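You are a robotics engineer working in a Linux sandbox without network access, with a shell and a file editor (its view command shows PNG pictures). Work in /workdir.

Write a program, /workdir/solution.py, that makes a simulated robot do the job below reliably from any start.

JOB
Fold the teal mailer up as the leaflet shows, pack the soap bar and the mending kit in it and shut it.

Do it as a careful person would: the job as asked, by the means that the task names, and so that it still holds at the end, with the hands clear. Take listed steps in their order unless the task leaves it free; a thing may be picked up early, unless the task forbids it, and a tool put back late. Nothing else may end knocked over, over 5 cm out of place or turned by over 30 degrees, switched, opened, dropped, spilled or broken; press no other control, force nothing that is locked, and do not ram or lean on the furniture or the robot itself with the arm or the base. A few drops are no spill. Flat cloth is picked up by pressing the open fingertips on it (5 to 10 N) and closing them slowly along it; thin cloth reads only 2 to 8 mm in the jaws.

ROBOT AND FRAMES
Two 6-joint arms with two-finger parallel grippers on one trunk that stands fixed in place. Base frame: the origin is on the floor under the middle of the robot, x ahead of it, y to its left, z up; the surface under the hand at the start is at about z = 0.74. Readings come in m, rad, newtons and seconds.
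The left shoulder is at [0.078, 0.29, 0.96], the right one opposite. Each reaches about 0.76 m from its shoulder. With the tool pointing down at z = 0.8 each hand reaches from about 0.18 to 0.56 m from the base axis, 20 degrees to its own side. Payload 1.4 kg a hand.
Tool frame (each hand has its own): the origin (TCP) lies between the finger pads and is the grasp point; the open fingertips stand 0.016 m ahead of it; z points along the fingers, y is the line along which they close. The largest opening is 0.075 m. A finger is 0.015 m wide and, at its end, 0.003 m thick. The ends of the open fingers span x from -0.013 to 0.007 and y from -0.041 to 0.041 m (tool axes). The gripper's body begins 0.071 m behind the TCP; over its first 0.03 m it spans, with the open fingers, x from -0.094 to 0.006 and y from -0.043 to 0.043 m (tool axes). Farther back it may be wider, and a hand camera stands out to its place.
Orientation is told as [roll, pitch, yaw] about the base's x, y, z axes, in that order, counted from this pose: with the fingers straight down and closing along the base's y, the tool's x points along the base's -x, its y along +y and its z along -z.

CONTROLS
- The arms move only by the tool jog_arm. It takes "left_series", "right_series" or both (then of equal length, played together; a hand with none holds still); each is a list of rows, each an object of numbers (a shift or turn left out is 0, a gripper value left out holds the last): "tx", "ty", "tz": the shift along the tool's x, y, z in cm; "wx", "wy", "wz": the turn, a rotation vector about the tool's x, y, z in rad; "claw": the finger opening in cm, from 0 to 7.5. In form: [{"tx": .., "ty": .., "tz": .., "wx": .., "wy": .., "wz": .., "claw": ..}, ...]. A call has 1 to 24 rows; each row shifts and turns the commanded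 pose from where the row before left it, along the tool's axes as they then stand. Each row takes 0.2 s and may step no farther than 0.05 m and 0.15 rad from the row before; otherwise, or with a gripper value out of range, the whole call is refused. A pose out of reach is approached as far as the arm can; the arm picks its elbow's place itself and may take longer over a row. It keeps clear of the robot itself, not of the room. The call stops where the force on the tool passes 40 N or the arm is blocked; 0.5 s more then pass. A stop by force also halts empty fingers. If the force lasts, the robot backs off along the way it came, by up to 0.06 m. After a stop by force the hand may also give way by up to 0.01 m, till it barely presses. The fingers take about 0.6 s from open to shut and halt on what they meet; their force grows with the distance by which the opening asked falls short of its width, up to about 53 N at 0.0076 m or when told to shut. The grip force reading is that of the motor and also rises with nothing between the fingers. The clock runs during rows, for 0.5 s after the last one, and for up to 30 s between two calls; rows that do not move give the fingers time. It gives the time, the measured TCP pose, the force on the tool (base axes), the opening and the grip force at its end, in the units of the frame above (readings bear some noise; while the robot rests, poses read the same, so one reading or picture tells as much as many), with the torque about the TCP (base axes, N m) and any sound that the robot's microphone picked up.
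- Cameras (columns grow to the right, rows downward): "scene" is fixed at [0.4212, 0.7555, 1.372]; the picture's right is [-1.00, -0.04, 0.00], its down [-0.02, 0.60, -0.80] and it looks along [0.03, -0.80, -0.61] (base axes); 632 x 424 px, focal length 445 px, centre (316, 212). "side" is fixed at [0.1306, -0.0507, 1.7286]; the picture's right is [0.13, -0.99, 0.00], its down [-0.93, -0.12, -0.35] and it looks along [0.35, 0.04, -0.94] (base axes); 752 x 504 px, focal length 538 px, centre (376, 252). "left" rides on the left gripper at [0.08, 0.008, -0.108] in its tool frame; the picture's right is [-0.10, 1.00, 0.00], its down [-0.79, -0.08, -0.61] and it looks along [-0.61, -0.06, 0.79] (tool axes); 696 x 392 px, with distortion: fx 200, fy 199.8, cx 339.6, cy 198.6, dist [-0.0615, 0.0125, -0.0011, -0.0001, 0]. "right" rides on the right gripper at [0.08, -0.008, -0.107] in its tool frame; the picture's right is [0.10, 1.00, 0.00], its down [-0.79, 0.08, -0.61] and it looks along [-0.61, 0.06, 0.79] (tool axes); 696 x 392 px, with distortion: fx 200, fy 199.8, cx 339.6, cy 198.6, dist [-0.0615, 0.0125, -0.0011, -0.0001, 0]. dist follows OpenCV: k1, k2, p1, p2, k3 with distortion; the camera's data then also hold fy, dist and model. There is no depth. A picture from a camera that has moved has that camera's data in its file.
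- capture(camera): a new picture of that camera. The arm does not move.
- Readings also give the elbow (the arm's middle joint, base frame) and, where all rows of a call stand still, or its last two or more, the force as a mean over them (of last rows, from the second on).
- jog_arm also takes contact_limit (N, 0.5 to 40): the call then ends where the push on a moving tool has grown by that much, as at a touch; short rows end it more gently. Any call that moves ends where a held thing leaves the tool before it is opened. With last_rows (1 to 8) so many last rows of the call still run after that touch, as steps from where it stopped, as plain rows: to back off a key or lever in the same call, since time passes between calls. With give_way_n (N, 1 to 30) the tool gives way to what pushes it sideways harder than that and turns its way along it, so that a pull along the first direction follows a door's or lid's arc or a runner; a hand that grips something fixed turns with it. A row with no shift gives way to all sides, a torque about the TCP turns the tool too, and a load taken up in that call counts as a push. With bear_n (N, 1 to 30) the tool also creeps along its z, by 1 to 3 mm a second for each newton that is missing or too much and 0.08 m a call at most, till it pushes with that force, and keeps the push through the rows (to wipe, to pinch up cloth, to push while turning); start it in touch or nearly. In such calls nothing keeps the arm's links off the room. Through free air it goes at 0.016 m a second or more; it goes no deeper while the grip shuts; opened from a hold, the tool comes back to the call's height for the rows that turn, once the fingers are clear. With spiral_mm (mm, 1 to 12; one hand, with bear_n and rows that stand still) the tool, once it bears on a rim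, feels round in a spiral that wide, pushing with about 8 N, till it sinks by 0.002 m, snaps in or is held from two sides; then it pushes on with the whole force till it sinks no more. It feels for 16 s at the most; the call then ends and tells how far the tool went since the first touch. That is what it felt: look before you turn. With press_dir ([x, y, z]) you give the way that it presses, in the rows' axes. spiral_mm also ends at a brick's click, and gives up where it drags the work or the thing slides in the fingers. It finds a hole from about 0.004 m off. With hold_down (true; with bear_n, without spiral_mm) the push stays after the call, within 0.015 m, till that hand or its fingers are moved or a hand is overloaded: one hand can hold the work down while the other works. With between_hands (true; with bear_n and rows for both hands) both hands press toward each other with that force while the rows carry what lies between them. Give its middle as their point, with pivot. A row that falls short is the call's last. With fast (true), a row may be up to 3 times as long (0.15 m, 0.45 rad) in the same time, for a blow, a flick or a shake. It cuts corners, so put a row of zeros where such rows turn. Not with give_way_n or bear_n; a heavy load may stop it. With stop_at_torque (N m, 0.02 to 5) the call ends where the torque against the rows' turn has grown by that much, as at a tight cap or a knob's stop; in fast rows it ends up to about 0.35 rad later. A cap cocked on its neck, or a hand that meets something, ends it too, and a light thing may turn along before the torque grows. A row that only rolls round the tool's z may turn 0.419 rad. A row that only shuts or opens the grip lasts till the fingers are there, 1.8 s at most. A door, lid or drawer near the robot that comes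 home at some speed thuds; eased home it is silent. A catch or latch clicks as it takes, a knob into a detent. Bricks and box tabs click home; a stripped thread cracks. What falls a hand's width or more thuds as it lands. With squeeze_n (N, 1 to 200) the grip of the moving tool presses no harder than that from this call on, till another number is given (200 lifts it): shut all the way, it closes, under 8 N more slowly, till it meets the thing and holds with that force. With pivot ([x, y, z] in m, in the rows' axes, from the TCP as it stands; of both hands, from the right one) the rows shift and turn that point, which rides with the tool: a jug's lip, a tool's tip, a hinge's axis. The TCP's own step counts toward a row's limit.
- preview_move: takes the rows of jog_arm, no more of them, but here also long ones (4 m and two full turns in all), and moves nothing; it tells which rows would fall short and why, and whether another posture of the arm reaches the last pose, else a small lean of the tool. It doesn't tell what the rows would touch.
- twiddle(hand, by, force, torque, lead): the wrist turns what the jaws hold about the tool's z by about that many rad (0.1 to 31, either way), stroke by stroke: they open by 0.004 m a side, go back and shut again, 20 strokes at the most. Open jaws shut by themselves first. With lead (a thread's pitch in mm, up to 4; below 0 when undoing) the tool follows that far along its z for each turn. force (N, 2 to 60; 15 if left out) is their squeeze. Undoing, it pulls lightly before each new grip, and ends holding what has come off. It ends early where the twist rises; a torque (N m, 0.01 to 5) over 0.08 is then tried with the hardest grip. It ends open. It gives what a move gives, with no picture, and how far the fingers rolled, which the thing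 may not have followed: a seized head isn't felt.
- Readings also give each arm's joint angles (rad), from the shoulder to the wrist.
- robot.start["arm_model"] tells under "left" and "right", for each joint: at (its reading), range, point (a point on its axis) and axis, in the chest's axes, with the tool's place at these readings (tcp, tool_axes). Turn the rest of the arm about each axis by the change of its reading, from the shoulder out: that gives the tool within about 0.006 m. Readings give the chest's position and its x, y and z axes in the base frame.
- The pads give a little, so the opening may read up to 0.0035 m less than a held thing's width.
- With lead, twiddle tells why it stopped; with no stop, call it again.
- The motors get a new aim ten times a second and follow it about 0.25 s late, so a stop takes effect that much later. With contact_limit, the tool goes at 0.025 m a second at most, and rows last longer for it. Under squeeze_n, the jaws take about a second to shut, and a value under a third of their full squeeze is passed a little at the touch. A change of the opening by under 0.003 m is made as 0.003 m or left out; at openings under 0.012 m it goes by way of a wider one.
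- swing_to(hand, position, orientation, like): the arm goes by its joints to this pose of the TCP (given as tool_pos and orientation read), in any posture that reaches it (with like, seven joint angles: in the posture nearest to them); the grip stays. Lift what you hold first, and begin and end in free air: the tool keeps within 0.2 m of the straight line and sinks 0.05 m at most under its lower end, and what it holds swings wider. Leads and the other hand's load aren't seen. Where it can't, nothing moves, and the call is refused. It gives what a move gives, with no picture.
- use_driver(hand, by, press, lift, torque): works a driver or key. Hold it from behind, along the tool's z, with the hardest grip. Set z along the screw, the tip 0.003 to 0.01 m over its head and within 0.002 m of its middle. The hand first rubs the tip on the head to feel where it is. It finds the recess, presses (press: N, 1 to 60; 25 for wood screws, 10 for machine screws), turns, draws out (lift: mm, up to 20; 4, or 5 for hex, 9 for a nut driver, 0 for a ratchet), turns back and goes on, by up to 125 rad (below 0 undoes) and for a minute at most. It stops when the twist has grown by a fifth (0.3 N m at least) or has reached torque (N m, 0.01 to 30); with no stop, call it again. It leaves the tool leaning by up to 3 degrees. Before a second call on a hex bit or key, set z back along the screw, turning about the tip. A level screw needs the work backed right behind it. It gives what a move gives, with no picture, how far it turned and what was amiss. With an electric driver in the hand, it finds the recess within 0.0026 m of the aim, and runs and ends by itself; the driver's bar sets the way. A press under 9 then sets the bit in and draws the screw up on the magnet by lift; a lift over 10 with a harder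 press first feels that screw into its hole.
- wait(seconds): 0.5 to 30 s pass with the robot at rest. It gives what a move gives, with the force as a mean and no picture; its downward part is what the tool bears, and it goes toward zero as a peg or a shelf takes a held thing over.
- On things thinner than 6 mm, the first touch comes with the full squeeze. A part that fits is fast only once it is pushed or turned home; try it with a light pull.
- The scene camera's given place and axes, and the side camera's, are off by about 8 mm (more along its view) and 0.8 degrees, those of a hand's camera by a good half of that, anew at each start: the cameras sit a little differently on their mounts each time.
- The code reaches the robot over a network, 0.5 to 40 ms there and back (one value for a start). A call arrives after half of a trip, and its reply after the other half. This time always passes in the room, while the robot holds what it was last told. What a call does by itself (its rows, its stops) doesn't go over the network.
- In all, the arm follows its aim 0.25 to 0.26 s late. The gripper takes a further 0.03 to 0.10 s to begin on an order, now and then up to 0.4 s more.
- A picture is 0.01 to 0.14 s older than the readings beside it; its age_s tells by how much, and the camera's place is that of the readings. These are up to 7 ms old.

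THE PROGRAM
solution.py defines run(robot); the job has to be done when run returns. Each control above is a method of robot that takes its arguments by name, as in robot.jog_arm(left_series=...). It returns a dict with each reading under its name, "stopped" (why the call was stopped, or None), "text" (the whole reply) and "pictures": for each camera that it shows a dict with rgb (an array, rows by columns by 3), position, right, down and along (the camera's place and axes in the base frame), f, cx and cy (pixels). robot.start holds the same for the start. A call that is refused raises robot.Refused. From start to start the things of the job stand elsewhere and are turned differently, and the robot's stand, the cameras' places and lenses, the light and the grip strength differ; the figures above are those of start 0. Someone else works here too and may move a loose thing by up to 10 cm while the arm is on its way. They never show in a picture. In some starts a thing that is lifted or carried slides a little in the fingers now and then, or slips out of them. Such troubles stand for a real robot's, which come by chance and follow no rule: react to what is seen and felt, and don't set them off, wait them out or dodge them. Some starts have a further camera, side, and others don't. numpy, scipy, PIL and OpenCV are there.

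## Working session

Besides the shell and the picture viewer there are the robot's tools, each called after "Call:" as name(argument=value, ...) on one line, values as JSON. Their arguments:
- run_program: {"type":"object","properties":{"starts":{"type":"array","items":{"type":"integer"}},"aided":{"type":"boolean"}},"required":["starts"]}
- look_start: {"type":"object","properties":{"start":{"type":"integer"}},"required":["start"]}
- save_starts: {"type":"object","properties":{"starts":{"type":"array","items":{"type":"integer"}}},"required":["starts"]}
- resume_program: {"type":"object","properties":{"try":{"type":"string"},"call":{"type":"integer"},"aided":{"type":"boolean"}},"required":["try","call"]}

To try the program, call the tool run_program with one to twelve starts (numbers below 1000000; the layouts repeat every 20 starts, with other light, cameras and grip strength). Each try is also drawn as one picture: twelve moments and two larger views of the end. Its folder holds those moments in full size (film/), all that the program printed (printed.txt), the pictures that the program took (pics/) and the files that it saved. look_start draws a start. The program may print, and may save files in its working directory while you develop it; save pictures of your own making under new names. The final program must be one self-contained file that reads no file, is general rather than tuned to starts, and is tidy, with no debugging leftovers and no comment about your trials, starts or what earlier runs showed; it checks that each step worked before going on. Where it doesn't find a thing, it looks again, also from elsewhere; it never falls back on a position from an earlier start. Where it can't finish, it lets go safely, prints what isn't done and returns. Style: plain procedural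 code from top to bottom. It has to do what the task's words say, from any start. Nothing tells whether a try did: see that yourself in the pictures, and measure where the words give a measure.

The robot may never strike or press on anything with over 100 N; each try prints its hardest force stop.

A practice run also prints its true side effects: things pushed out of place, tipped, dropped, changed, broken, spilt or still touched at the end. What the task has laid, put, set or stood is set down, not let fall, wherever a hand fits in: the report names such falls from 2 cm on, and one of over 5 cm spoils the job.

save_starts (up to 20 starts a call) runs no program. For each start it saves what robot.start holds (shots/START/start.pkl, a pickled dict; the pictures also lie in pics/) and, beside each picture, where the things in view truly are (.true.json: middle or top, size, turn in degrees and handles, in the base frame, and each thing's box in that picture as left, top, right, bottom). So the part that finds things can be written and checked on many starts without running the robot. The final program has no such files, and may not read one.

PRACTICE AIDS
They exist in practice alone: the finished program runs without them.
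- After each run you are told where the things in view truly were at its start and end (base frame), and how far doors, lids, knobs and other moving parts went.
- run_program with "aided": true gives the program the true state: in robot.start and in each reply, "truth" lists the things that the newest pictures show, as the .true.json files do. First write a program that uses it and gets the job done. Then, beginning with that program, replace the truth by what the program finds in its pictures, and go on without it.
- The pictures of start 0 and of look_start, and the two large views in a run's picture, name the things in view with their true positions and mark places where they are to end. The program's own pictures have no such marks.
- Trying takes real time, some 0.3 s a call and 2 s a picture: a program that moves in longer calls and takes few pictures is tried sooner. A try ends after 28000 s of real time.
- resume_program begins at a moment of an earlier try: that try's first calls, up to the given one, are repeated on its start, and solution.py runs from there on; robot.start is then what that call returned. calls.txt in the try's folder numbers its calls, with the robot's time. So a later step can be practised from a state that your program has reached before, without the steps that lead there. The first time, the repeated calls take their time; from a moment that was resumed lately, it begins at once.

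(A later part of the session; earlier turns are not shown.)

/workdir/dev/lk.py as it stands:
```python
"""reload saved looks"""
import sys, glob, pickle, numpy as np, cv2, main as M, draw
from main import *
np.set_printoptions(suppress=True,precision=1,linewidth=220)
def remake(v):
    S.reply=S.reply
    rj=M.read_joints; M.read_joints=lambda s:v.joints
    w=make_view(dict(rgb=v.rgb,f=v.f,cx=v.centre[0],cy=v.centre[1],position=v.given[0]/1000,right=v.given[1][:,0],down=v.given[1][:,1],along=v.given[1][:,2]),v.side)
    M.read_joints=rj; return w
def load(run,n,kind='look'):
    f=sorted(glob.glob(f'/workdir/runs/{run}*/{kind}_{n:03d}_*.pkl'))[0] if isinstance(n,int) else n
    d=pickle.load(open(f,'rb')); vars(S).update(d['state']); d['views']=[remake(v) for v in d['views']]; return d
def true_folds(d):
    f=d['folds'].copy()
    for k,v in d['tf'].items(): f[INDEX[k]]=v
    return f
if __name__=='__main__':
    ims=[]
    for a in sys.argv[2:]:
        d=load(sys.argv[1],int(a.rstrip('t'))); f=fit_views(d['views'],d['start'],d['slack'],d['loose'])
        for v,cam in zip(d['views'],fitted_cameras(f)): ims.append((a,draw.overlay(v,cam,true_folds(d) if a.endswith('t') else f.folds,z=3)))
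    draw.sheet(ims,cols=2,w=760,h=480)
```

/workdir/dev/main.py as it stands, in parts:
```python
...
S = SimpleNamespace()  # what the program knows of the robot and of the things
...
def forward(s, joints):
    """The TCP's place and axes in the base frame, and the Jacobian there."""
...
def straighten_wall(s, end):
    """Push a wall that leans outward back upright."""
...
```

Call:
resume_program(try="runs/084_start5", call=175, aided=true)

```text
start 5: the program ran to its end; ended at 347 s after 15 calls; force stops 0; side effects: mailer is still touched; picture: runs/090_start5/film.png
truly, at the start (base frame, m): teal mailer middle [0.294, -0.078, 0.741], turned -84.0 degrees; soap bar middle [0.379, 0.27, 0.749], turned -45.0 degrees; teal mailer inside top [0.298, -0.077, 0.743], turned -84.0 degrees; mending kit middle [0.303, -0.382, 0.749], turned -108.0 degrees; teal mailer left outer wall middle [0.282, 0.042, 0.741], turned to -0.0 degrees (shut 90.0, open 0.0); teal mailer left wall top middle [0.278, 0.077, 0.741], turned to 0.0 degrees (shut 90.0, open 0.0); teal mailer left front ear middle [0.199, 0.022, 0.741], turned to -0.0 degrees (shut 90.0, open 0.0); teal mailer left inner wall middle [0.275, 0.111, 0.741], turned to 0.0 degrees (shut 90.0, open 0.0); teal mailer left back ear middle [0.367, 0.039, 0.741], turned to 0.0 degrees (shut 90.0, open 0.0); teal mailer front wall middle [0.209, -0.086, 0.741], turned to 0.0 degrees (shut 90.0, open 0.0); teal mailer back wall middle [0.379, -0.069, 0.741], turned to -0.0 degrees (shut 90.0, open 0.0); teal mailer right wall top middle [0.309, -0.232, 0.741], turned to 0.0 degrees (shut 90.0, open 0.0); teal mailer right inner wall middle [0.313, -0.266, 0.741], turned to 0.0 degrees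 (shut 90.0, open 0.0); teal mailer right outer wall middle [0.306, -0.197, 0.741], turned to -0.0 degrees (shut 90.0, open 0.0); teal mailer left lid wing middle [0.452, 0.039, 0.741], turned to 0.0 degrees (shut 90.0, open 0.0); teal mailer right front ear middle [0.221, -0.194, 0.741], turned to -0.0 degrees (shut 90.0, open 0.0)
truly, at the end (base frame, m): teal mailer middle [0.429, 0.003, 0.741], turned -92.0 degrees; soap bar middle [0.381, 0.345, 0.749], turned 2.0 degrees; teal mailer inside top [0.433, 0.003, 0.743], turned -92.0 degrees; mending kit middle [0.303, -0.382, 0.749], turned -108.0 degrees; teal mailer left wall top middle [0.431, 0.088, 0.805], turned to 80.8 degrees (shut 90.0, open 0.0); teal mailer left lid wing middle [0.501, 0.1, 0.856], turned to 18.4 degrees (shut 90.0, open 0.0); teal mailer back wall middle [0.484, 0.002, 0.773], turned to 88.0 degrees (shut 90.0, open 0.0); teal mailer right outer wall middle [0.425, -0.117, 0.742], turned to 0.1 degrees (shut 90.0, open 0.0); teal mailer front wall middle [0.374, 0.005, 0.773], turned to 88.0 degrees (shut 90.0, open 0.0); teal mailer right back ear middle [0.495, -0.102, 0.771], turned to -38.6 degrees (shut 90.0, open 0.0); teal mailer left inner wall middle [0.431, 0.085, 0.775], turned to 98.5 degrees (shut 90.0, open 0.0); teal mailer left outer wall middle [0.431, 0.092, 0.773], turned to 89.6 degrees (shut 90.0, open 0.0); teal mailer right front ear middle [0.356, -0.098, 0.771], turned to -38.8 degrees (shut 90.0, open 0.0); teal mailer left back ear middle [0.462, 0.087, 0.772], turned to 89.5 degrees (shut 90.0, open 0.0); teal mailer left front ear middle [0.4, 0.089, 0.772], turned to 89.5 degrees (shut 90.0, open 0.0); teal mailer right wall top middle [0.424, -0.152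, 0.742], turned to 10.7 degrees (shut 90.0, open 0.0)
truly, parts that move: teal mailer left outer wall turns from 90 (shut) to 0 (open) degrees: -0 at the start, -0 to 90.4 on the way, 89.6 at the end; teal mailer left wall top turns from 90 (shut) to 0 (open) degrees: 0 at the start, 0 to 98.5 on the way, 80.8 at the end; teal mailer left front ear turns from 90 (shut) to 0 (open) degrees: -0 at the start, -0 to 90.4 on the way, 89.5 at the end; teal mailer left inner wall turns from 90 (shut) to 0 (open) degrees: 0 at the start, 0 to 111.7 on the way, 98.5 at the end; teal mailer left back ear turns from 90 (shut) to 0 (open) degrees: 0 at the start, 0 to 90.7 on the way, 89.5 at the end; teal mailer front wall turns from 90 (shut) to 0 (open) degrees: 0 at the start, 0 to 88 on the way, 88 at the end; teal mailer back wall turns from 90 (shut) to 0 (open) degrees: -0 at the start, -0 to 88 on the way, 88 at the end; teal mailer right wall top turns from 90 (shut) to 0 (open) degrees: 0 at the start, 0 to 10.8 on the way, 10.7 at the end
```

```bash
cd /workdir/runs; cut -c1-170 090*/log.txt
```

```text
#176 raise_side:1158 L-10,209,10 e-2,1,-1 F0,0,0 | F=87 B=86 lid=-20 Lo=4 Lt=15 Li=3 Lbe=91 Rt=11 Rfe=-39 Rbe=-39 | -1,5,1,1
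#177 raise_side:1159 L-12,72,87 e-4,-3,5 F0,-2,-1 o65.1 | Lo=90 Lt=29 Li=9 Lfe=90 Lw=22 | -1,5,1,1
#178 raise_side:1160 L-10,68,21 e-2,-1,-1 F0,-2,-3 o45.4 | Lt=98 Li=41 | -1,5,1,1
#179 !  stopped in row 8 (left hand): the held thing left the tool; the commanded pose is now the measured one
#180  L-9,84,16 e-7,1,3 F1,0,-2 o13.5 | Lt=71 Li=104 | 0,5,1,1
   grip 6.2 70.8 104.0 89.5
#181  L-9,85,17 e-4,0,1 F0,0,0 o8.6 | Lt=68 Li=112 | 0,5,1,1
   grip 33.3 68.3 111.7 90.0
#182  L-10,91,15 e-4,7,-1 F0,9,-5 o8.6 |  | 0,5,1,1
   grip 33.2 68.7 111.3 90.0
#183  L-10,96,12 e-4,7,-4 F-1,8,-5 o18.4 | Lt=76 Li=104 | 0,5,1,1
   grip 3.7 76.4 103.8 89.7
#184  L-8,93,13 e-2,4,-3 F-1,3,-1 o18.1 |  | 0,5,1,1
   grip 1.7 76.7 103.5 89.7
#185  L-2,75,13 e0,0,-1 F0,0,1 o30.0 | Lw=18 | 0,5,1,1
   grip 0.1 76.8 102.4 89.7
#186  L-1,75,105 e1,0,0 F0,0,0 o30.0 |  | 0,5,1,1
   grip 0.1 76.8 102.4 89.7
#187  L1,87,77 e1,0,0 F0,0,0 o48.9 |  | 0,5,1,1
#188  L-1,89,66 e-1,2,0 F0,-1,-3 o48.9 | Lt=79 Li=100 | 0,5,1,1
   grip 0.0 79.0 100.2 89.6
#189 !  heard: click, click
#189  L-1,89,66 e-1,2,0 F0,-1,-5 o48.6 |  | 0,5,1,1
   grip 0.0 80.8 98.5 89.8
#190 lift_off:861 L2,88,110 e2,2,-1 F0,0,0 o48.9 | B=88 | 0,5,1,1
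   grip 0.0 80.8 98.5 89.6
== end call 190 t=347 real=66 clicks=2
```

```bash
cd /workdir/runs; for r in 2 3; do echo "### $r"; awk '/== rolling the left side/{f=1} f' 084_start$r/log.txt | cut -c1-190 | head -32; done; echo "### 1";  awk '/== rolling the left side/{f=1} f' 084_start1/log.txt | cut -c1-190 | head -40
```

```text
### 2
== rolling the left side call 151 t=276 real=601 clicks=0
#152 hold_floor:870 R-29,-151,124 e-4,-1,-1 F0,0,1 |  | -3,10,1,2
#153 bear_down:856 R1,-42,12 e-3,-2,-2 F0,0,1 |  | -3,10,1,2
#154 bear_down:857 R-4,-47,-1 e-9,-7,-4 F0,0,-20 |  | -3,10,1,2
#155 roll_side:1170 L-10,210,95 e0,0,0 F0,0,0 |  | -3,10,1,2
#156 LOOK glance:794<roll_side:1172 256/288 at 429,-5,-5 d1,0,0 err -4,10,1,2 | Lt=15(8) Li=5(11) 
#157 straighten_wall:1121 L90,66,29 e0,-1,-3 F-12,5,2 |  | -4,10,1,2
#158 straighten_wall:1122 L60,67,31 e1,0,-1 F-16,6,4 | B=92 lid=-21 | -7,9,1,4
#159 straighten_wall:1123 L96,66,42 e6,-1,10 F-15,7,1 | B=86 | -7,9,1,4
PRINT Trouble with rolling the left side: a pose is out of the left arm's reach.
#160 back_off:1469 L95,66,42 e4,-1,10 F-15,7,1 |  | -7,9,1,4
#161 back_off:1469 R-1,-43,6 e-5,-2,3 F1,1,-1 |  | -7,9,1,4
#162 back_off:1477 L94,67,125 e3,0,12 F-16,7,1 | lid=-18 | -7,9,1,4
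#163 back_off:1475 R-1,-70,53 e-5,-2,-4 F0,-1,2 |  | -7,9,1,4
#164 back_off:1477 R1,-69,127 e-3,-1,-2 F0,0,1 |  | -7,9,1,4
#165 back_off:1478 R-1,-170,125 e-4,-1,-3 F0,0,2 |  | -7,9,1,4
#166 back_off:1469 L92,66,126 e2,-1,14 F-13,6,1 |  | -7,9,1,4
#167 back_off:1469 R-1,-170,126 e-4,-2,-3 F0,0,2 |  | -7,9,1,4
#168 back_off:1477 L93,67,126 e2,-1,14 F-13,6,1 |  | -7,9,1,4
#169 back_off:1477 R-1,-170,126 e-4,-2,-3 F0,0,2 |  | -7,9,1,4
#170 back_off:1478 R-1,-170,126 e-4,-2,-3 F0,0,2 |  | -7,9,1,4
#171 back_off:1469 L95,67,126 e4,-1,14 F-12,5,1 |  | -7,9,1,4
#172 back_off:1469 R-3,-171,126 e-5,-2,-3 F0,0,2 |  | -7,9,1,4
#173 back_off:1477 L95,66,124 e4,-1,11 F-10,5,1 |  | -7,9,1,4
#174 back_off:1477 R-3,-172,126 e-6,-3,-3 F0,0,1 |  | -8,9,1,4
#175 back_off:1478 R-3,-172,126 e-5,-3,-3 F0,0,1 |  | -8,9,1,4
#176 back_off:1469 L94,66,123 e3,-1,11 F-12,5,1 |  | -8,9,1,4
#177 back_off:1469 R-3,-172,126 e-5,-3,-3 F0,0,1 |  | -8,9,1,4
#178 back_off:1477 R-3,-171,126 e-5,-2,-3 F0,0,1 |  | -8,9,1,4
#179 back_off:1478 R-3,-171,126 e-5,-2,-3 F0,0,1 |  | -8,9,1,4
#180 back_off:1477 L94,66,124 e3,-1,10 F-10,5,1 |  | -8,9,1,5
PRINT Stopped: the mailer is not to be seen. Not done: rolling the left side, seating the left tabs, turning the right ears in, rolling the right side, seating the right tabs, packing the so
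### 3
== rolling the left side call 141 t=264 real=573 clicks=0
#142 hold_floor:870 R-27,-151,125 e-2,-1,0 F0,0,0 |  | -6,2,2,0
#143 bear_down:856 R4,-43,13 e-1,-3,-1 F0,0,0 |  | -6,2,2,0
#144 bear_down:857 R1,-47,1 e-5,-7,-2 F0,0,-21 |  | -6,2,1,0
#145 roll_side:1170 L-11,210,95 e-1,0,0 F0,0,0 |  | -6,2,1,0
#146 LOOK glance:794<roll_side:1172 227/286 at 432,-1,-4 d0,0,0 err -7,2,1,0 | Lt=15(9) Li=4(9) 
#147 straighten_wall:1121 L89,67,29 e-2,0,-3 F-14,6,2 |  | -7,2,1,0
#148 straighten_wall:1122 L60,67,33 e1,0,1 F-15,5,4 | B=92 lid=-21 | -7,2,1,0
#149 straighten_wall:1123 L93,66,39 e3,-1,7 F-13,6,1 | B=84 | -7,2,1,0
PRINT Trouble with rolling the left side: a pose is out of the left arm's reach.
#150 back_off:1469 L90,67,35 e-1,0,3 F-13,6,1 |  | -7,2,1,0
#151 back_off:1469 R3,-43,6 e-2,-3,3 F0,1,-2 |  | -7,2,1,0
#152 back_off:1477 L87,68,117 e-3,1,-4 F-13,6,2 | B=88 lid=-19 | -7,2,1,0
#153 back_off:1475 R2,-70,54 e-3,-3,-2 F0,0,0 |  | -7,2,1,0
#154 back_off:1477 R5,-67,128 e0,0,1 F0,0,0 |  | -8,2,1,0
#155 back_off:1478 R3,-171,127 e-2,-1,0 F0,0,1 |  | -8,2,1,0
#156 back_off:1469 L88,68,118 e-3,1,-3 F-13,6,2 |  | -8,2,1,0
#157 back_off:1469 R2,-171,126 e-2,-1,-1 F0,0,1 |  | -8,2,1,1
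#158 back_off:1477 R2,-171,126 e-2,-1,-1 F0,0,0 |  | -8,2,1,1
#159 back_off:1478 R2,-171,127 e-2,-1,-1 F0,0,0 |  | -8,2,1,1
#160 back_off:1477 L88,69,130 e-2,1,2 F-11,5,2 |  | -10,2,1,2
#161 back_off:1469 L90,68,135 e0,1,8 F-9,3,1 |  | -11,2,1,2
#162 back_off:1469 R3,-173,126 e-2,-3,-1 F0,0,0 |  | -11,2,1,2
#163 back_off:1477 L91,68,135 e0,1,8 F-10,4,1 |  | -11,2,1,2
#164 back_off:1477 R3,-173,126 e-2,-3,-1 F0,0,0 |  | -11,2,1,2
#165 back_off:1478 R2,-173,126 e-3,-3,-1 F0,0,0 |  | -11,2,1,2
#166 back_off:1469 L90,68,135 e0,1,8 F-9,4,1 |  | -11,2,1,2
#167 back_off:1469 R2,-173,126 e-3,-3,-1 F0,1,0 |  | -11,2,1,2
#168 back_off:1477 L91,69,135 e0,1,7 F-9,4,1 |  | -11,2,1,2
#169 back_off:1477 R2,-173,126 e-3,-3,-1 F0,1,-1 |  | -11,2,1,2
#170 back_off:1478 R3,-172,126 e-2,-2,-1 F0,0,0 |  | -11,2,1,2
PRINT Stopped: the mailer is not to be seen. Not done: rolling the left side, seating the left tabs, turning the right ears in, rolling the right side, seating the right tabs, packing the so
### 1
== rolling the left side call 150 t=280 real=584 clicks=0
#151 hold_floor:870 R-29,-150,121 e-4,0,-4 F0,-1,2 |  | -2,10,1,1
#152 bear_down:856 R3,-43,10 e-2,-2,-4 F-1,-1,1 |  | -2,10,1,1
#153 bear_down:857 R-3,-46,-1 e-8,-6,-4 F0,0,-20 |  | -2,10,1,1
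#154 roll_side:1170 L-10,209,94 e0,-1,-1 F-1,1,0 |  | -2,10,1,1
#155 LOOK glance:794<roll_side:1172 268/315 at 437,1,-3 d1,0,0 err -3,9,1,1 | Lt=14(7) Li=4(8) 
#156 straighten_wall:1121 L85,68,18 e-6,1,-14 F-11,5,2 |  | -3,9,1,1
#157 ! straighten_wall:1122 stopped in row 6 (right hand): the force on the tool passed its limit at 40 N (the readings are from after the stop); the commande
PRINT Trouble with rolling the left side: a move was cut short (stopped in row 6 (right hand): the force on the tool passed its limit at 40 N (the readings are from after the stop); the comm
#158 back_off:1469 L65,67,29 e0,0,0 F-2,1,0 | B=92 lid=-20 | -6,9,1,4
#159 back_off:1469 R1,-41,7 e-1,0,0 F0,0,0 |  | -6,9,1,4
#160 back_off:1477 L65,67,122 e-1,0,-3 F4,-1,-1 | B=89 lid=-18 | -15,7,2,10
#161 back_off:1475 R-6,-74,49 e-7,-5,-11 F0,0,3 |  | -17,6,1,12
#162 back_off:1477 R-3,-71,128 e-4,-3,-8 F0,0,3 |  | -18,6,1,12
#163 back_off:1478 R-6,-169,132 e-7,-2,-4 F1,0,5 |  | -18,6,1,12
#164 survey:775 L-53,168,131 e-9,0,-4 F0,1,2 R-29,-175,130 e-4,-3,-5 F0,0,4 |  | -61,-3,1,37
#168 LOOK survey:780<recover:1486 43/676 at 443,1,-1 d6,0,2 err -67,-1,1,35 | Lt=14(7) Li=3(8) 
#170 LOOK locate:760<survey:782 485/526 at 376,-7,32 d-12,-14,-4 err 4,7,1,2 | B=85 Lt=14(7) Li=3(8) 
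#170 REVIEW 485/526 | Lt=13(7) 3.9s
== sliding the mailer call 170 t=310 real=656 clicks=0
#172 drag:917 L-1,123,30 e-1,6,-3 F0,0,1 R-1,-118,30 e0,0,-3 F0,0,1 |  | -34,-50,2,21
#174 LOOK glance:794<drag:918 17/279 at 376,-7,32 d0,0,0 err -34,-50,1,21 | B=82(88) Lt=13(7) Li=3(8) 
PRINT Trouble with sliding the mailer: the mailer is not as it was.
#175 back_off:1469 L-2,124,28 e-2,6,-5 F0,1,3 |  | -35,-51,1,22
#176 back_off:1469 R-4,-117,28 e-4,1,-5 F0,0,1 |  | -35,-51,1,22
#177 back_off:1475 L-1,150,85 e-1,3,0 F0,-1,-1 | B=85 lid=-15 | -36,-51,1,22
#178 back_off:1477 L0,148,127 e0,1,2 F0,-1,-2 |  | -36,-51,1,22
#179 back_off:1478 L-1,170,126 e-2,2,1 F0,0,-1 |  | -36,-51,1,22
#180 back_off:1475 R-2,-148,85 e-2,0,0 F0,0,-1 |  | -36,-51,1,22
#181 back_off:1477 R-3,-149,124 e-2,-1,-1 F0,0,-1 |  | -36,-51,1,22
#182 back_off:1478 R-1,-169,127 e-1,0,2 F0,0,0 |  | -36,-51,1,22
#183 survey:775 L60,163,135 e-1,0,0 F0,0,0 R-120,-126,134 e0,0,-1 F0,0,1 |  | -36,-51,1,22
#185 LOOK survey:780<recover:1486 106/687 at 379,-37,38 d3,-29,6 err -25,-23,1,16 | F=86(81) B=94(85) lid=-22(-15) tuck=-6(-1) Li=3(8) Ro=5(0) Rw=5(0) 
#187 LOOK locate:760<survey:782 470/560 at 372,-76,53 d2,-25,-3 err 5,3,1,1 | Li=3(8) 
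#187 REVIEW 471/561 |  4.0s
== sliding the mailer call 187 t=334 real=706 clicks=0
#189 ! drag:917 left hand out of reach, approached as far as the arm can: row 4 (row 4: the arm would meet the robot's body; short by 0.003 m and 
#189 drag:917 L0,120,57 e0,3,24 F-2,-9,-20 R0,-120,54 e0,-3,21 F2,0,-8 |  | -13,-21,1,9
#191 LOOK glance:794<drag:918 19/303 at 372,-76,52 d0,0,0 err -13,-21,1,10 | Lt=14(7) Li=4(8) 
PRINT Trouble with sliding the mailer: the mailer is not as it was.
```

```bash
cd /workdir/runs; for r in 15 17 12; do echo "### $r"; grep -n "^==" 084_start$r/log.txt | cut -c1-60 | head -12 | tr '\n' ';'; echo; awk '/== raising the back wall/{f=1} f' 084_start$r/log.txt | cut -c1-170 | head -34; done
```

```text
### 15
1:== finding the blank call 0 t=0 real=0 clicks=0;13:== sliding the mailer call 21 t=23 real=52 clicks=0;22:== sliding the mailer call 31 t=37 real=85 clicks=0;31:== sliding the mailer call 41 t=49 real=116 clicks=0;40:== curling the side flaps call 51 t=60 real=140 clicks=0;47:== raising the back wall call 59 t=72 real=165 clicks=0;74:== sliding the mailer call 85 t=118 real=261 clicks=0;83:== sliding the mailer call 95 t=133 real=289 clicks=0;92:== raising the back wall call 105 t=145 real=313 clicks=0;119:== raising the back wall call 131 t=188 real=398 clicks=;145:== sliding the mailer call 156 t=234 real=504 clicks=0;154:== raising the back wall call 166 t=250 real=538 clicks=;
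== raising the back wall call 59 t=72 real=165 clicks=0
#60 raise_back_wall:998 L166,176,46 e1,1,1 F1,0,0 |  | 0,1,2,0
#61 pinch_flap:968 R-1,-231,34 e-1,-1,-1 F0,0,0 o25.8 |  | 0,1,2,0
#62 LOOK glance:794<pinch_flap:969 177/224 at 371,2,-7 d-1,0,0 err 1,1,2,0 | Rt=15(8) Ri=4(10) 
#63 pinch_flap:971 R0,-193,31 e0,3,4 F0,0,-2 o1.9 | Rt=14 Ri=21 | 1,5,1,0
#64 tip_blank:979 R-19,-194,63 e-5,2,1 F1,1,-2 o1.9 | Ro=3 Ri=18 | -7,3,32,-1 t17
#65 raise_back_wall:1002 L172,66,38 e2,11,-7 F0,-3,-1 | Lw=2 Rt=16 | -2,-1,35,-1 t17
#66 tip_blank:979 R-5,-196,37 e-2,0,-2 F0,0,0 o1.9 | Ro=6 Rt=21 Ri=24 Rfe=6 | -2,-4,36,1 t15
#67 release_flap:984 R-4,-196,37 e-1,-1,-2 F0,0,1 o16.0 | Ro=2 Rt=10 Ri=11 Rfe=2 | -2,-3,35,-1 t14
#68 release_flap:985 R3,-197,30 e3,-1,0 F0,1,0 o50.2 |  | -3,-4,38,0 t14
#69 release_flap:986 R-8,-240,95 e2,0,0 F0,0,0 o50.2 |  | -3,-4,39,0 t14
#70 raise_back_wall:1008 R-25,-151,109 e0,-1,-1 F-1,0,1 |  | -3,-4,39,0 t14
#71 bear_down:856 R-19,-13,21 e3,2,7 F0,0,-1 | F=8 B=7 lid=2 Lw=11 | 0,-4,23,-2 t13
#72 bear_down:857 R-20,-15,0 e2,0,-3 F-1,-1,-20 | F=1 B=19 lid=5 Lw=44 | 2,-5,1,-3
#74 LOOK glance:794<raise_back_wall:1011 106/177 at 369,-6,-9 d-2,-8,-3 err 4,4,1,-1 | B=20(19) lid=5(5) Lbe=-4(0) Lw=27(44) Rt=15(9) 
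PRINT Trouble with raising the back wall: a pose is out of the left arm's reach.
#75 back_off:1469 L166,74,37 e-2,4,-8 F0,-1,0 |  | 4,3,1,-1
#76 back_off:1469 R-14,-8,7 e6,0,3 F-1,0,-2 | B=16 | 4,3,3,-1 t1
#77 back_off:1475 L157,125,61 e-1,2,-8 F0,0,1 | B=12 Lw=34 | 4,3,3,-1 t2
#78 back_off:1477 L158,124,130 e0,1,-3 F1,0,0 | B=3 Lw=22 | 4,2,1,-3
#79 back_off:1478 L158,169,134 e0,0,1 F-1,0,0 |  | 4,2,1,-3
#80 back_off:1475 R-56,-12,49 e2,-2,-1 F-1,0,0 |  | 3,1,3,-3 t2
#81 back_off:1477 R-55,-11,126 e3,-1,0 F-2,0,1 |  | 3,1,3,-3 t2
#82 back_off:1478 R-58,-169,126 e0,-1,0 F0,0,0 | lid=-1 | 3,1,3,-3 t2
#83 survey:775 L-63,163,136 e-1,1,1 F0,-1,-2 R-5,-174,134 e1,-1,-1 F0,0,0 |  | 3,1,3,-3 t2
#85 LOOK survey:780<recover:1486 551/706 at 372,-7,-12 d3,-1,-2 err 0,2,3,0 t2 | B=2 lid=-2 Lt=14(10) Lw=22 Rt=15(9) Ri=5(10) 
#85 REVIEW 554/706 | Rt=15(9) 3.6s
== sliding the mailer call 85 t=118 real=261 clicks=0
#86 drag:917 L1,86,34 e-1,1,1 F0,-1,-1 R18,-75,32 e0,0,-1 F0,0,0 |  | 0,2,3,0 t2
#88 LOOK glance:794<drag:918 361/467 at 373,-6,-12 d1,0,0 err -1,1,3,0 t2 | F=5(1) Lt=14(10) Rt=15(9) Ri=5(10) 
#89 drag:919 L0,86,4 e-2,2,1 F0,-1,-5 R16,-76,4 e-3,-2,1 F0,1,-5 |  | -1,1,1,0
#90 drag:920 L-16,92,5 e2,3,2 F-2,-1,-6 R26,-67,4 e-6,-4,1 F2,3,-8 |  | -3,7,1,6
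#91 drag:923 L-16,92,4 e3,6,1 F-2,-2,-8 R26,-67,4 e-12,-8,1 F3,4,-9 |  | -3,8,1,6
#92 drag:924 L-17,91,127 e1,2,2 F1,-1,-2 R32,-62,125 e0,1,0 F0,0,-2 |  | -3,8,2,6
### 17
1:== finding the blank call 0 t=0 real=0 clicks=0;15:== making room by the mending kit call 21 t=31 real=66 cl;30:== sliding the mailer call 36 t=50 real=101 clicks=0;39:== sliding the mailer call 46 t=64 real=134 clicks=0;48:== curling the side flaps call 56 t=75 real=159 clicks=0;55:== raising the back wall call 64 t=86 real=183 clicks=0;82:== sliding the mailer call 90 t=132 real=277 clicks=0;97:== sliding the mailer call 104 t=147 real=301 clicks=0;106:== raising the back wall call 114 t=162 real=329 clicks=;125:== raising the back wall call 131 t=183 real=365 clicks=;144:== sliding the mailer call 148 t=208 real=411 clicks=0;153:== raising the back wall call 158 t=224 real=442 clicks=;
== raising the back wall call 64 t=86 real=183 clicks=0
#65 raise_back_wall:998 L165,175,47 e0,0,2 F0,0,0 |  | -2,7,1,2
#66 pinch_flap:968 R-4,-230,35 e-4,0,0 F0,1,0 o25.5 |  | -2,7,1,2
#67 LOOK glance:794<pinch_flap:969 180/231 at 395,5,-2 d-1,0,0 err -2,7,1,1 | Rt=15(9) Ri=5(10) 
#68 pinch_flap:971 R-2,-193,31 e-2,3,4 F0,0,-2 o2.1 | Rt=16 Ri=20 | -1,12,1,1
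#69 tip_blank:979 R-20,-194,63 e-6,2,2 F1,1,-1 o2.1 | Ro=2 Ri=18 | -8,9,31,0 t17
#70 raise_back_wall:1002 L168,63,34 e-2,8,-11 F1,-2,0 | Rt=18 | -3,5,36,0 t17
#71 tip_blank:979 R-4,-195,40 e-1,1,1 F0,0,-1 o2.1 | Lw=4 Ro=6 Rt=22 Ri=22 Rfe=5 | -1,4,37,2 t14
#72 release_flap:984 R-4,-196,39 e0,0,0 F0,0,0 o16.1 | Rt=14 Ri=14 Rfe=1 | -2,4,38,1 t13
#73 release_flap:985 R1,-197,31 e1,-1,2 F0,1,-1 o50.2 | Ro=1 Rt=10 Ri=10 | -2,3,37,1 t14
#74 release_flap:986 R-10,-240,96 e0,0,1 F0,0,0 o50.2 |  | -3,2,39,1 t14
#75 raise_back_wall:1008 R-27,-151,110 e-1,-1,0 F0,0,-1 |  | -3,2,40,1 t14
#76 bear_down:856 R-22,-15,21 e0,0,7 F1,0,-2 | F=8 B=6 Lw=10 | 1,2,25,-1 t15
#77 bear_down:857 R-22,-18,-2 e0,-3,-5 F-1,-1,-21 | F=2 B=15 lid=3 Lw=42 | 5,-2,3,-4 t2
#79 LOOK glance:794<raise_back_wall:1011 104/192 at 395,-4,-7 d0,-10,-4 err 3,8,3,1 t2 | F=-4(2) B=16(15) lid=7(3) Lbe=-4(0) Lw=30(42) Rt=15(10) 
PRINT Trouble with raising the back wall: a pose is out of the left arm's reach.
#80 back_off:1469 L161,79,33 e-3,3,-12 F1,-1,1 |  | 3,8,3,1 t1
#81 back_off:1469 R-19,-10,8 e3,-3,3 F1,0,-4 | B=11 | 3,8,5,1 t3
#82 back_off:1475 L151,131,63 e-1,1,-6 F0,0,0 | B=0 Lw=20 | 4,5,1,-1
#83 back_off:1477 L152,130,126 e0,1,-5 F0,0,1 |  | 4,5,1,-1
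#84 back_off:1478 L151,169,127 e-2,0,-4 F3,-1,0 |  | 4,5,1,-1
#85 back_off:1475 R-62,-13,49 e-1,-3,-2 F0,0,0 |  | 4,5,2,-1
#86 back_off:1477 R-60,-11,126 e0,-1,-1 F-1,0,1 |  | 4,5,2,-1
#87 back_off:1478 R-63,-169,127 e-2,1,0 F3,0,-3 |  | 4,5,2,-1
#88 survey:775 L-66,166,127 e-12,1,-8 F0,1,2 R-16,-174,134 e0,-1,-1 F0,0,0 |  | 4,5,2,-1
#90 LOOK survey:780<recover:1486 528/696 at 408,-10,-10 d14,-6,-4 err -11,8,2,2 | F=3(1) B=6 lid=-4 Lo=4(0) Li=-0(5) Lbe=3(0) Lw=24 Rt=15(10) Ri=3(10) Rfe=4(1) Rbe=6(0) 
#90 REVIEW 509/686 | Lo=8(0) Li=-2(5) Ri=2(10) Rbe=7(0) 3.4s
== sliding the mailer call 90 t=132 real=277 clicks=0
#91 drag:917 L-11,83,31 e0,1,-2 F0,0,0 R2,-77,32 e-1,-1,-1 F0,0,0 |  | -11,8,2,2
#93 LOOK glance:794<drag:918 172/455 at 406,-7,-9 d-2,2,1 err -8,6,2,1 | B=5(0) Lo=6(0) Li=0(5) Lbe=4(0) Rt=15(10) Ri=2(10) Rfe=5(1) Rbe=9(0) 
PRINT Trouble with sliding the mailer: the mailer is not as it was.
#94 back_off:1469 L-11,84,31 e0,1,-2 F0,0,0 |  | -11,8,2,2
#95 back_off:1469 R1,-77,31 e-2,-1,-2 F0,-1,1 |  | -11,8,2,2
#96 back_off:1475 L-23,103,86 e0,1,-2 F0,0,-1 |  | -11,8,2,2
### 12
1:== finding the blank call 0 t=0 real=0 clicks=0;13:== making room by the soap bar call 21 t=24 real=53 click;28:== sliding the mailer call 36 t=43 real=85 clicks=0;37:== sliding the mailer call 46 t=57 real=120 clicks=0;46:== curling the side flaps call 56 t=68 real=145 clicks=0;53:== raising the back wall call 64 t=80 real=168 clicks=0;81:== raising the back wall call 91 t=127 real=269 clicks=0;108:== sliding the mailer call 117 t=174 real=355 clicks=0;117:== raising the back wall call 127 t=189 real=380 clicks=;139:== sliding the mailer call 152 t=244 real=513 clicks=0;148:== starting the front wall call 162 t=262 real=552 click;165:== raising the front wall call 180 t=300 real=636 clicks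;
== raising the back wall call 64 t=80 real=168 clicks=0
#65 raise_back_wall:998 L165,176,46 e0,1,1 F1,-1,0 |  | -14,-9,1,-2
#66 pinch_flap:968 R-2,-230,35 e-2,0,0 F0,0,0 o26.0 |  | -14,-9,1,-2
#67 LOOK glance:794<pinch_flap:969 176/235 at 401,-4,3 d0,0,0 err -15,-9,1,-2 | Rt=15(7) Ri=6(13) 
#68 pinch_flap:971 R-1,-193,29 e-2,3,2 F0,0,-1 o2.1 | Rt=12 Ri=24 | -15,-4,1,-2
#69 tip_blank:979 R-17,-195,60 e-3,1,-1 F1,0,0 o2.1 | Ro=4 Ri=21 | -21,-7,28,-2 t17
#70 raise_back_wall:1002 L175,66,38 e6,11,-7 F0,-4,0 | Lw=3 | -17,-13,31,-2 t17
#71 tip_blank:979 R-6,-198,36 e-3,-2,-3 F1,1,0 o2.1 | Ro=7 Rt=17 Ri=28 Rfe=6 | -19,-14,35,-1 t14
#72 release_flap:984 R-4,-198,36 e-1,-1,-3 F0,0,0 o16.0 | Ro=1 Rt=7 Ri=13 Rfe=2 | -20,-15,29,-4 t17
#73 release_flap:985 R1,-197,30 e1,-1,1 F0,1,0 o50.5 |  | -22,-15,35,-2 t13
#74 release_flap:986 R-10,-240,95 e-1,0,0 F0,0,0 o50.5 |  | -23,-16,36,-2 t13
#75 raise_back_wall:1008 R-24,-150,109 e1,0,-1 F0,0,1 |  | -23,-16,36,-2 t13
#76 bear_down:856 R-22,-16,19 e0,-1,5 F1,0,-2 | F=4 B=6 lid=2 Lw=10 | -21,-17,22,-5 t15
#77 bear_down:857 R-23,-22,0 e-1,-7,-3 F0,0,-21 | F=1 B=15 lid=5 Lw=42 | -19,-18,1,-6
#79 LOOK glance:794<raise_back_wall:1011 96/206 at 394,-11,0 d-7,-7,-3 err -11,-12,1,-3 | B=18(15) lid=3(5) Lw=42(42) Rt=15(7) 
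#80 raise_back_wall:1014 L177,69,6 e7,14,-12 F-9,2,-1 | B=3 lid=2 Lw=44 | -11,-13,1,-4
PRINT Trouble with raising the back wall: a pose is out of the left arm's reach.
#81 back_off:1469 L175,66,6 e5,11,-12 F-9,3,0 | Lw=47 | -11,-13,1,-4
#82 back_off:1469 R-11,-12,3 e1,-3,-1 F0,0,-3 | Lw=43 | -11,-14,2,-4
#83 back_off:1475 L167,109,33 e-3,1,-14 F-3,2,1 | B=-0 lid=0 Lw=23 | -11,-16,2,-6
#84 back_off:1477 L166,110,134 e1,1,-4 F-1,0,0 |  | -11,-15,2,-6
#85 back_off:1478 L169,170,128 e-2,1,-5 F-8,3,2 |  | -11,-15,1,-6
#86 back_off:1475 R-51,-14,50 e0,-3,0 F-2,0,1 |  | -11,-16,2,-6
#87 back_off:1477 R-50,-13,125 e1,-3,1 F-1,0,2 |  | -11,-16,2,-6
#88 back_off:1478 R-51,-165,125 e0,2,1 F1,-1,-2 |  | -11,-16,2,-6
#89 survey:775 L-36,170,134 e0,0,-1 F0,0,0 R-34,-171,133 e-1,0,-2 F0,0,0 |  | -11,-16,2,-6
#91 LOOK survey:780<recover:1486 502/599 at 397,-18,-5 d3,-7,-4 err -13,-10,2,-1 | B=0(-0) Lw=26 Rt=15(6) Ri=6(13) 
#91 REVIEW 501/593 | Rt=15(6) Ri=6(13) 4.0s
== raising the back wall call 91 t=127 real=269 clicks=0
#92 raise_back_wall:998 L166,176,45 e1,1,0 F0,0,0 |  | -13,-10,2,-1
#93 pinch_flap:968 R-1,-230,34 e-2,0,-1 F0,0,0 o25.8 |  | -13,-10,2,-1
#94 LOOK glance:794<pinch_flap:969 186/256 at 397,-19,-5 d0,0,0 err -13,-9,2,-1 | Rt=15(6) Ri=6(13) 
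#95 pinch_flap:971 R0,-193,30 e-1,3,3 F0,0,-1 o1.9 | Rt=12 Ri=24 | -14,-4,1,-1
#96 tip_blank:979 R-17,-195,59 e-4,1,-2 F1,0,0 o1.9 | Ro=4 Ri=21 | -19,-7,29,-2 t17
```

```bash
cd /workdir/dev; cat dry.py; cat > t5.py <<'E'
from lk import *
import main as M
d=load('084_start2',156)
np.set_printoptions(precision=2)
print(np.degrees(S.arms[1].range).T, S.belief[:3], S.belief[3:20])
def play(plan,**k):
    for s,r in plan.items():
        for q,o in r[::max(1,len(r)//6)]+r[-1:]: print(s,np.degrees(q).round(0), forward(s,q)[0].round(0))
    print()
M.play=play
try: M.straighten_wall(1,1)
except Trouble as e: print(e)
E
python t5.py
```

```text
"""kinematic dry run: perfect arm, looks accept what is expected"""
import sys, main as M, util, numpy as np, inspect
from main import *
import geo
np.set_printoptions(suppress=True,precision=0,linewidth=200)
class Fake:
    class Refused(Exception): pass
    def __init__(s,st): s.start=st; s.r={k:v for k,v in st.items()}; s.t=0; s.n=0
    def jog_arm(f,**k):
        f.n+=1
        for s in SIDES:
            rows=k.get(HAND[s]+'_series')
            if not rows: continue
            n=len(rows)
            for r in rows:
                if np.linalg.norm([r['tx'],r['ty'],r['tz']])>5 or np.linalg.norm([r['wx'],r['wy'],r['wz']])>0.15: print('  ROW',where(),r)
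            q=S.arms[s].aim; p,a,_=forward(s,q)
            f.r[HAND[s]+'_tool_pos']=p/1000; f.r[HAND[s]+'_orientation']=Rotation.from_matrix(a@DOWN).as_euler('xyz'); f.r[HAND[s]+'_joint angles']=np.insert(q,2,0)
            f.r[HAND[s]+'_opening']=max(rows[-1]['claw']/100,0.002)
        f.t+=n*0.2+0.5; f.r['text']=''; return dict(f.r)
    def swing_to(f,**k): return dict(f.r)
def where():
    st=[x for x in inspect.stack() if x.filename.endswith('main.py') and x.function not in('move','play','call','<lambda>','<listcomp>')]
    return '<'.join(f'{x.function}:{x.lineno}' for x in st[:2])
def dry(n,full=True,x0=None):
    st=util.start(n); T=util.truth(n); f=Fake(st); begin(f); t=T['teal mailer']; S.belief[:3]=t['centre'][0]*1000,t['centre'][1]*1000,t['yaw']+90
    items={k:vec(T[k]['centre'][0]*1000,T[k]['centre'][1]*1000,T[k]['yaw']) for k in ITEMS}; pics=[0]
    def take(c): pics[0]+=1; return SimpleNamespace(side=c)
    M.take=take; M.mount_camera=lambda *a:None; place=S.belief[:3].copy(); M.find_mailer=lambda:S.belief.__setitem__(slice(0,3),place); 
    M.fit_views=lambda v,b,sl,lo:SimpleNamespace(belief=b.copy(),doubt=S.doubt,folds=S.folds.copy(),found=vec(100),expected=vec(100))
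    M.spot_item=lambda v,k,floor=0:(0.01 if not floor else 1,items[k].copy())
    def put(s,name,goal): items[name]=np.r_[to_base(goal.place+goal.axes@TIP)[:2],0]; print('   put',name,items[name]); put0(s,name,goal)
    M.put_down=put
    def jf(s,place,axes,near):
        q,miss=jf0(s,place,axes,near)
        if inspect.stack(0)[1].function=='move': worst[0]=max(worst[0],miss); trace.append((s,place,axes,S.arms[s].opening))
        return q,miss
    def mv(paths,**k):
        worst[0]=0; trace.clear(); before={s:aim(s) for s in SIDES}
        mv0(paths,**k); o=''
        if worst[0]>1.5: o+=f' miss {worst[0]:.1f}'
        cur={s:(before[s].place,before[s].axes,before[s].opening) for s in SIDES}; ap=(999,''); sh=999
        per={s:[t[1:] for t in trace if t[0]==s] for s in SIDES}; N=max(map(len,per.values()))
        for i in list(range(N-1,-1,-3)):
            for s in SIDES:
                if per[s]: cur[s]=per[s][i]
            if np.linalg.norm(cur[1][0]-cur[-1][0])<330: ap=min(ap,geo.apart(cur[1][:2],cur[1][2],cur[-1][:2],cur[-1][2]))
            for s in SIDES:
                if per[s]: sh=min(sh,geo.shelf((to_base(cur[s][0])-[0,0,740],rz(S.belief[2])@cur[s][1]),cur[s][2],s,0))
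        if ap[0]<30: o+=f' apart {ap}'
        if sh<12: o+=f' shelf {sh}'
        if o: print('  ',where(),o)
    worst=[0]; trace=[]; M.joints_for=jf; M.move=mv
    print('start',n,S.belief[:3])
    def attempt(what,action,slack=4):
        try: action(); survey()
        except Trouble as e:
            import traceback; print('  TROUBLE',e,[f'{x.name}:{x.lineno}' for x in traceback.extract_tb(e.__traceback__)][-4:]); raise SystemExit
        if full: print(what,f'{f.t:.0f}s',f.n,'calls',pics[0],'pics')
    M.attempt=attempt; M.holding=lambda *a:True; M.shows_in_box=lambda v,k:abs(items[k][1])<80
    try: run(f)
    except SystemExit: pass
put0,jf0,mv0=M.put_down,M.joints_for,M.move
if __name__=='__main__':
    for a in sys.argv[1:]: dry(int(a.rstrip('f')),a.endswith('f'))
[[-148.  -88.    2.  -88.    2. -118.]
 [ 173.  118.  175.   88.  178.  118.]] [428.5   -5.02  -4.82] [ 1.2  -0.01 -0.24 -3.11 -0.52  0.54 -5.25  2.01 -1.66  0.1   0.11 -0.11 -0.21  0.01  0.15  0.04 -0.56]
1 [-7. 47. 87. 52. 37. -8.] [441. 216. 840.]
1 [-6. 54. 79. 55. 33. -8.] [463. 207. 833.]
1 [-6. 61. 68. 59. 29. -9.] [485. 199. 826.]
1 [-5. 70. 55. 64. 25. -9.] [507. 190. 819.]
1 [-4. 82. 35. 74. 21. -9.] [529. 181. 812.]
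1 [-2. 99.  4. 84. 19. -5.] [537. 159. 797.]
1 [  2. 102.   4.  77.  18.  -0.] [533. 123. 772.]
1 [  8. 102.   4.  71.  19.   7.] [527.  77. 769.]
1 [  8. 102.   4.  71.  19.   7.] [527.  77. 769.]

1 [  8. 102.   4.  75.  18.   4.] [517.  77. 772.]
1 [  8. 102.   5.  78.  18.   1.] [510.  77. 772.]
1 [  8. 102.   5.  81.  18.  -1.] [503.  77. 772.]
1 [  8. 103.   5.  84.  18.  -4.] [494.  77. 771.]
1 [  9. 103.   5.  87.  17.  -6.] [485.  77. 770.]
1 [  9. 103.   5.  87.  17.  -6.] [485.  77. 770.]
1 [  9. 103.   5.  87.  17.  -6.] [485.  77. 770.]

1 [  8. 102.   5.  83.  18.  -3.] [502.  80. 776.]
1 [  8. 101.   4.  79.  18.  -1.] [514.  81. 782.]
1 [  7. 101.   4.  77.  19.   1.] [519.  81. 782.]
1 [  7. 100.   4.  75.  19.   3.] [523.  80. 782.]
1 [  7. 100.   4.  73.  19.   5.] [528.  80. 782.]
1 [  7. 100.   4.  71.  19.   7.] [533.  80. 782.]
1 [  7. 100.   4.  71.  19.   7.] [533.  80. 782.]

a pose is out of the left arm's reach
```

```bash
cd /workdir/runs; for r in 1 2 3 5 10 12; do echo "### $r"; awk '/== raising the back wall/{f=1} /== (start|slid)/{f=0} f' 084_start$r/log.txt | grep "raise_back_wall:\(1002\|101[0-9]\|10[2-9]\)\|bear_down:857\|LOOK" | tail -10 | cut -c1-170; done
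```

```text
### 1
#67 LOOK glance:794<pinch_flap:969 196/255 at 379,9,-4 d0,0,0 err -3,7,1,1 | Lt=14(8) Li=5(10) 
#70 raise_back_wall:1002 L170,66,40 e0,11,-5 F1,-3,0 | Lw=3 Rt=25 | -7,7,36,0 t17
#77 bear_down:857 R-22,-14,-2 e0,2,-5 F0,-1,-21 | F=1 B=22 lid=5 Lo=6 Lw=46 Ro=1 Rfe=1 | 0,4,2,-1
#79 LOOK glance:794<raise_back_wall:1011 87/167 at 379,6,-6 d0,-3,-2 err 0,7,2,1 | B=26(22) lid=2(5) Lo=-2(6) Lw=35(46) 
#81 raise_back_wall:1028 L2,39,18 e-4,-6,2 F-6,1,-24 R-19,-12,0 e3,3,-3 F3,0,-21 | B=161 lid=-44 Lbe=-76 Lw=22 Rbe=-76 | 0,7,1,1
#83 raise_back_wall:1028 L83,44,48 e0,-1,5 F1,-1,-1 R-21,-13,-1 e1,2,-4 F1,0,-22 | B=86 lid=-17 Lbe=-38 Rbe=-39 | 0,7,1,1
#84 raise_back_wall:1030 L20,219,120 e0,-1,0 F0,0,0 | B=84 | 0,7,1,1
#86 raise_back_wall:1033 R-38,-148,119 e-3,2,0 F1,0,-1 | Lbe=-30 | 0,7,1,1
#89 LOOK survey:780<attempt:1530 600/642 at 381,5,-6 d2,-2,0 err -2,8,1,1 | B=83 lid=-15 Lo=4(5) Lt=14(8) Li=4(9) Lbe=-31(-30) Lw=22(22) Rbe=-40(-39) 
### 2
#67 LOOK glance:794<pinch_flap:969 188/238 at 375,-8,2 d-1,0,0 err -2,6,2,1 | Lt=15(8) Li=6(12) 
#70 raise_back_wall:1002 L169,62,38 e-2,7,-7 F1,-2,0 | Lw=2 Rt=24 | -3,4,36,0 t17
#77 bear_down:857 R-24,-18,-3 e-2,-3,-6 F0,-1,-22 | F=2 B=17 lid=4 Lw=42 | 4,0,2,-3 t1
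#79 LOOK glance:794<raise_back_wall:1011 80/177 at 374,-14,-2 d-1,-6,-4 err 5,6,2,1 t1 | B=23(17) lid=-2(4) Lbe=-6(0) Lw=24(42) 
#80 raise_back_wall:1014 L165,66,0 e-6,11,-18 F2,-3,1 | B=11 Lw=46 | 7,4,1,-2
#82 raise_back_wall:1028 L11,51,19 e5,6,3 F-7,-2,-27 R-18,-15,0 e4,0,-3 F2,0,-20 | B=162 lid=-43 Lbe=-78 Lw=22 Rbe=-79 | 7,3,1,-3
#84 raise_back_wall:1028 L84,42,52 e1,-3,10 F0,0,-1 R-21,-14,0 e1,2,-3 F0,0,-21 | B=91 lid=-16 Lbe=-40 Rbe=-40 | 7,3,1,-3
#85 raise_back_wall:1030 L21,218,120 e1,-2,0 F0,1,0 | B=87 | 6,3,1,-3
#87 raise_back_wall:1033 R-36,-151,119 e-1,-1,-1 F-1,0,1 | Lbe=-31 Ri=5 | 6,3,1,-3
#90 LOOK survey:780<attempt:1530 569/626 at 382,-19,-6 d8,-5,-4 err -2,8,1,1 | B=86 lid=-15 Lt=15(8) Li=5(11) Lbe=-33(-31) Lw=22(22) Rbe=-41(-40) 
### 3
#57 LOOK glance:794<pinch_flap:969 171/245 at 363,2,-4 d0,0,0 err -7,0,1,1 | Lt=15(9) Li=5(10) 
#60 raise_back_wall:1002 L175,68,41 e5,13,-4 F-1,-3,-1 | Lw=2 Rt=26 Ri=10 | -12,-2,35,0 t17
#67 bear_down:857 R-21,-19,-2 e1,-4,-5 F-1,-1,-20 | F=1 B=17 lid=6 Lw=42 | -8,-12,1,-3
#69 LOOK glance:794<raise_back_wall:1011 71/150 at 358,-2,-7 d-5,-4,-4 err -2,-8,1,0 | B=19(17) lid=4(6) Lw=45(42) 
#70 raise_back_wall:1014 L174,67,10 e7,12,-8 F-1,-2,0 | B=8 lid=3 Lw=45 | -2,-9,1,-1
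#72 raise_back_wall:1028 L4,48,17 e-2,3,1 F-6,-2,-26 R-11,-19,-1 e3,-2,-4 F2,0,-20 | B=161 lid=-48 Lbe=-73 Lw=22 Rbe=-76 | -2,-11,1,-2
#74 raise_back_wall:1028 L83,42,49 e1,-3,6 F0,1,-1 R-12,-19,-1 e2,-2,-4 F-1,0,-20 | B=87 lid=-19 Lbe=-37 Rbe=-39 | -2,-11,1,-2
#75 raise_back_wall:1030 L22,219,119 e2,-1,-1 F-1,1,1 | B=83 Lbe=-29 | -2,-11,1,-2
#77 raise_back_wall:1033 R-35,-151,119 e0,-1,-1 F-1,0,1 |  | -2,-11,1,-2
#80 LOOK survey:780<attempt:1530 547/616 at 361,-14,-9 d3,-12,-2 err -6,0,1,0 | B=82 lid=-17 Lt=15(9) Li=4(9) Lbe=-30(-29) Lw=22(22) Rbe=-40(-39) 
### 5
#77 LOOK glance:794<pinch_flap:969 171/220 at 371,-8,-1 d-1,0,0 err 2,2,2,1 |  
#80 raise_back_wall:1002 L171,65,38 e1,10,-7 F1,-3,0 | B=-0 Lw=2 Rt=21 | -2,3,35,-1 t17
#87 bear_down:857 R-23,-15,-2 e-1,0,-4 F0,-1,-21 | F=2 B=20 lid=5 Lo=4 Lw=45 Ro=1 Rfe=1 | 8,3,3,-1 t2
#89 LOOK glance:794<raise_back_wall:1011 86/158 at 371,-11,-3 d1,-2,-2 err 7,6,3,1 t2 | B=25(20) lid=1(5) Lbe=-4(0) Lw=31(45) 
#91 raise_back_wall:1028 L4,35,17 e-2,-10,2 F-5,2,-24 R-21,-14,0 e1,1,-3 F3,0,-20 | B=161 lid=-43 Lbe=-78 Lw=22 Rbe=-78 | 7,5,1,1
#93 raise_back_wall:1028 L84,45,48 e1,0,5 F0,-1,-1 R-22,-15,-1 e0,1,-4 F0,0,-21 | B=87 lid=-16 Lbe=-38 Rbe=-39 | 7,5,1,1
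#94 raise_back_wall:1030 L20,220,121 e0,0,1 F0,0,0 |  | 7,5,1,1
#96 raise_back_wall:1033 R-38,-150,120 e-3,0,0 F0,0,-1 | Lbe=-30 | 7,5,1,1
#99 LOOK survey:780<attempt:1530 605/655 at 376,-10,-3 d5,1,-1 err 2,4,1,1 | B=85 lid=-15 Lbe=-32(-30) Lw=21(22) Rbe=-39(-39) 
### 10
#87 raise_back_wall:1002 L172,65,39 e2,10,-6 F0,-3,0 | Lw=2 Rt=17 | -4,-5,35,-2 t17
#94 bear_down:857 R-23,-19,-3 e-1,-4,-6 F-1,0,-20 | F=1 B=17 lid=6 Lw=42 | -2,-12,1,-4
#96 LOOK glance:794<raise_back_wall:1011 87/187 at 385,-7,3 d-4,-4,-3 err 3,-8,1,0 | B=19(17) lid=4(6) Lo=-5(0) Lw=20(42) Rt=14(8) 
#97 raise_back_wall:1014 L177,69,13 e7,14,-5 F1,-5,0 | B=6 lid=2 Lw=45 | 3,-8,1,0
#99 raise_back_wall:1028 L1,43,16 e-5,-2,0 F-6,0,-25 R-17,-17,-2 e5,-2,-5 F0,0,-18 | B=161 lid=-46 Lbe=-77 Lw=22 Rbe=-77 | 3,-8,1,0
#101 raise_back_wall:1028 L83,43,47 e1,-2,5 F1,0,0 R-19,-18,-3 e3,-3,-6 F-3,0,-18 | B=86 lid=-19 Lbe=-39 Rbe=-39 | 3,-8,1,0
#102 raise_back_wall:1030 L19,220,120 e-1,0,0 F0,0,0 | B=84 Lbe=-33 | 3,-8,1,0
#104 raise_back_wall:1033 R-36,-150,118 e-1,0,-2 F0,0,1 |  | 3,-8,1,0
#107 LOOK survey:780<attempt:1530 604/667 at 388,-15,3 d4,-8,-1 err 0,0,1,0 | B=83 lid=-17 Lbe=-35(-33) Lw=22(22) Rt=14(8) Ri=3(9) Rbe=-41(-39) 
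#122 LOOK survey:780<attempt:1530 621/678 at 389,-15,3 d0,0,0 err -1,0,1,0 | Rt=14(8) Ri=3(9) 
### 12
#117 LOOK survey:780<recover:1486 476/633 at 404,-24,-11 d3,-1,-3 err -14,-10,3,-1 t1 | B=3 lid=-1 Lw=24 Rt=15(7) Ri=6(13) 
#130 LOOK glance:794<pinch_flap:969 175/232 at 394,-3,-2 d0,0,0 err -14,-8,2,-2 | Rt=15(7) Ri=6(13) 
#133 raise_back_wall:1002 L167,57,36 e-3,2,-9 F0,-1,0 |  | -21,-6,27,-2 t16
#140 bear_down:857 R-22,-19,3 e0,-5,0 F0,0,-21 | B=22 lid=5 Lw=45 | -12,-10,1,-4
#142 LOOK glance:794<raise_back_wall:1011 141/206 at 396,-6,-4 d1,-3,-2 err -13,-8,1,-2 | B=22(22) lid=6(5) Lbe=-4(0) Lw=33(45) Rt=15(7) 
#144 raise_back_wall:1028 L-2,45,15 e-8,0,-1 F-6,-1,-26 R-21,-17,4 e1,-3,1 F3,0,-22 | B=162 lid=-44 Lbe=-78 Lw=23 Ro=0 Rbe=-78 | -13,-8,1,-2
#146 raise_back_wall:1028 L83,44,46 e1,-1,3 F0,0,-1 R-21,-18,4 e1,-3,1 F0,0,-22 | B=85 lid=-18 Lbe=-39 Rbe=-39 | -13,-8,1,-2
#147 raise_back_wall:1030 L19,218,117 e-1,-2,-3 F-1,1,1 |  | -13,-8,1,-2
#149 raise_back_wall:1033 R-35,-150,122 e-1,0,2 F1,0,-1 |  | -13,-8,1,-2
#152 LOOK survey:780<attempt:1530 464/511 at 397,-5,-5 d1,0,-1 err -14,-9,1,-1 | B=83 lid=-16 Lbe=-37(-38) Lw=24(23) Rt=14(7) Ri=6(13) Rbe=-41(-39) 
```

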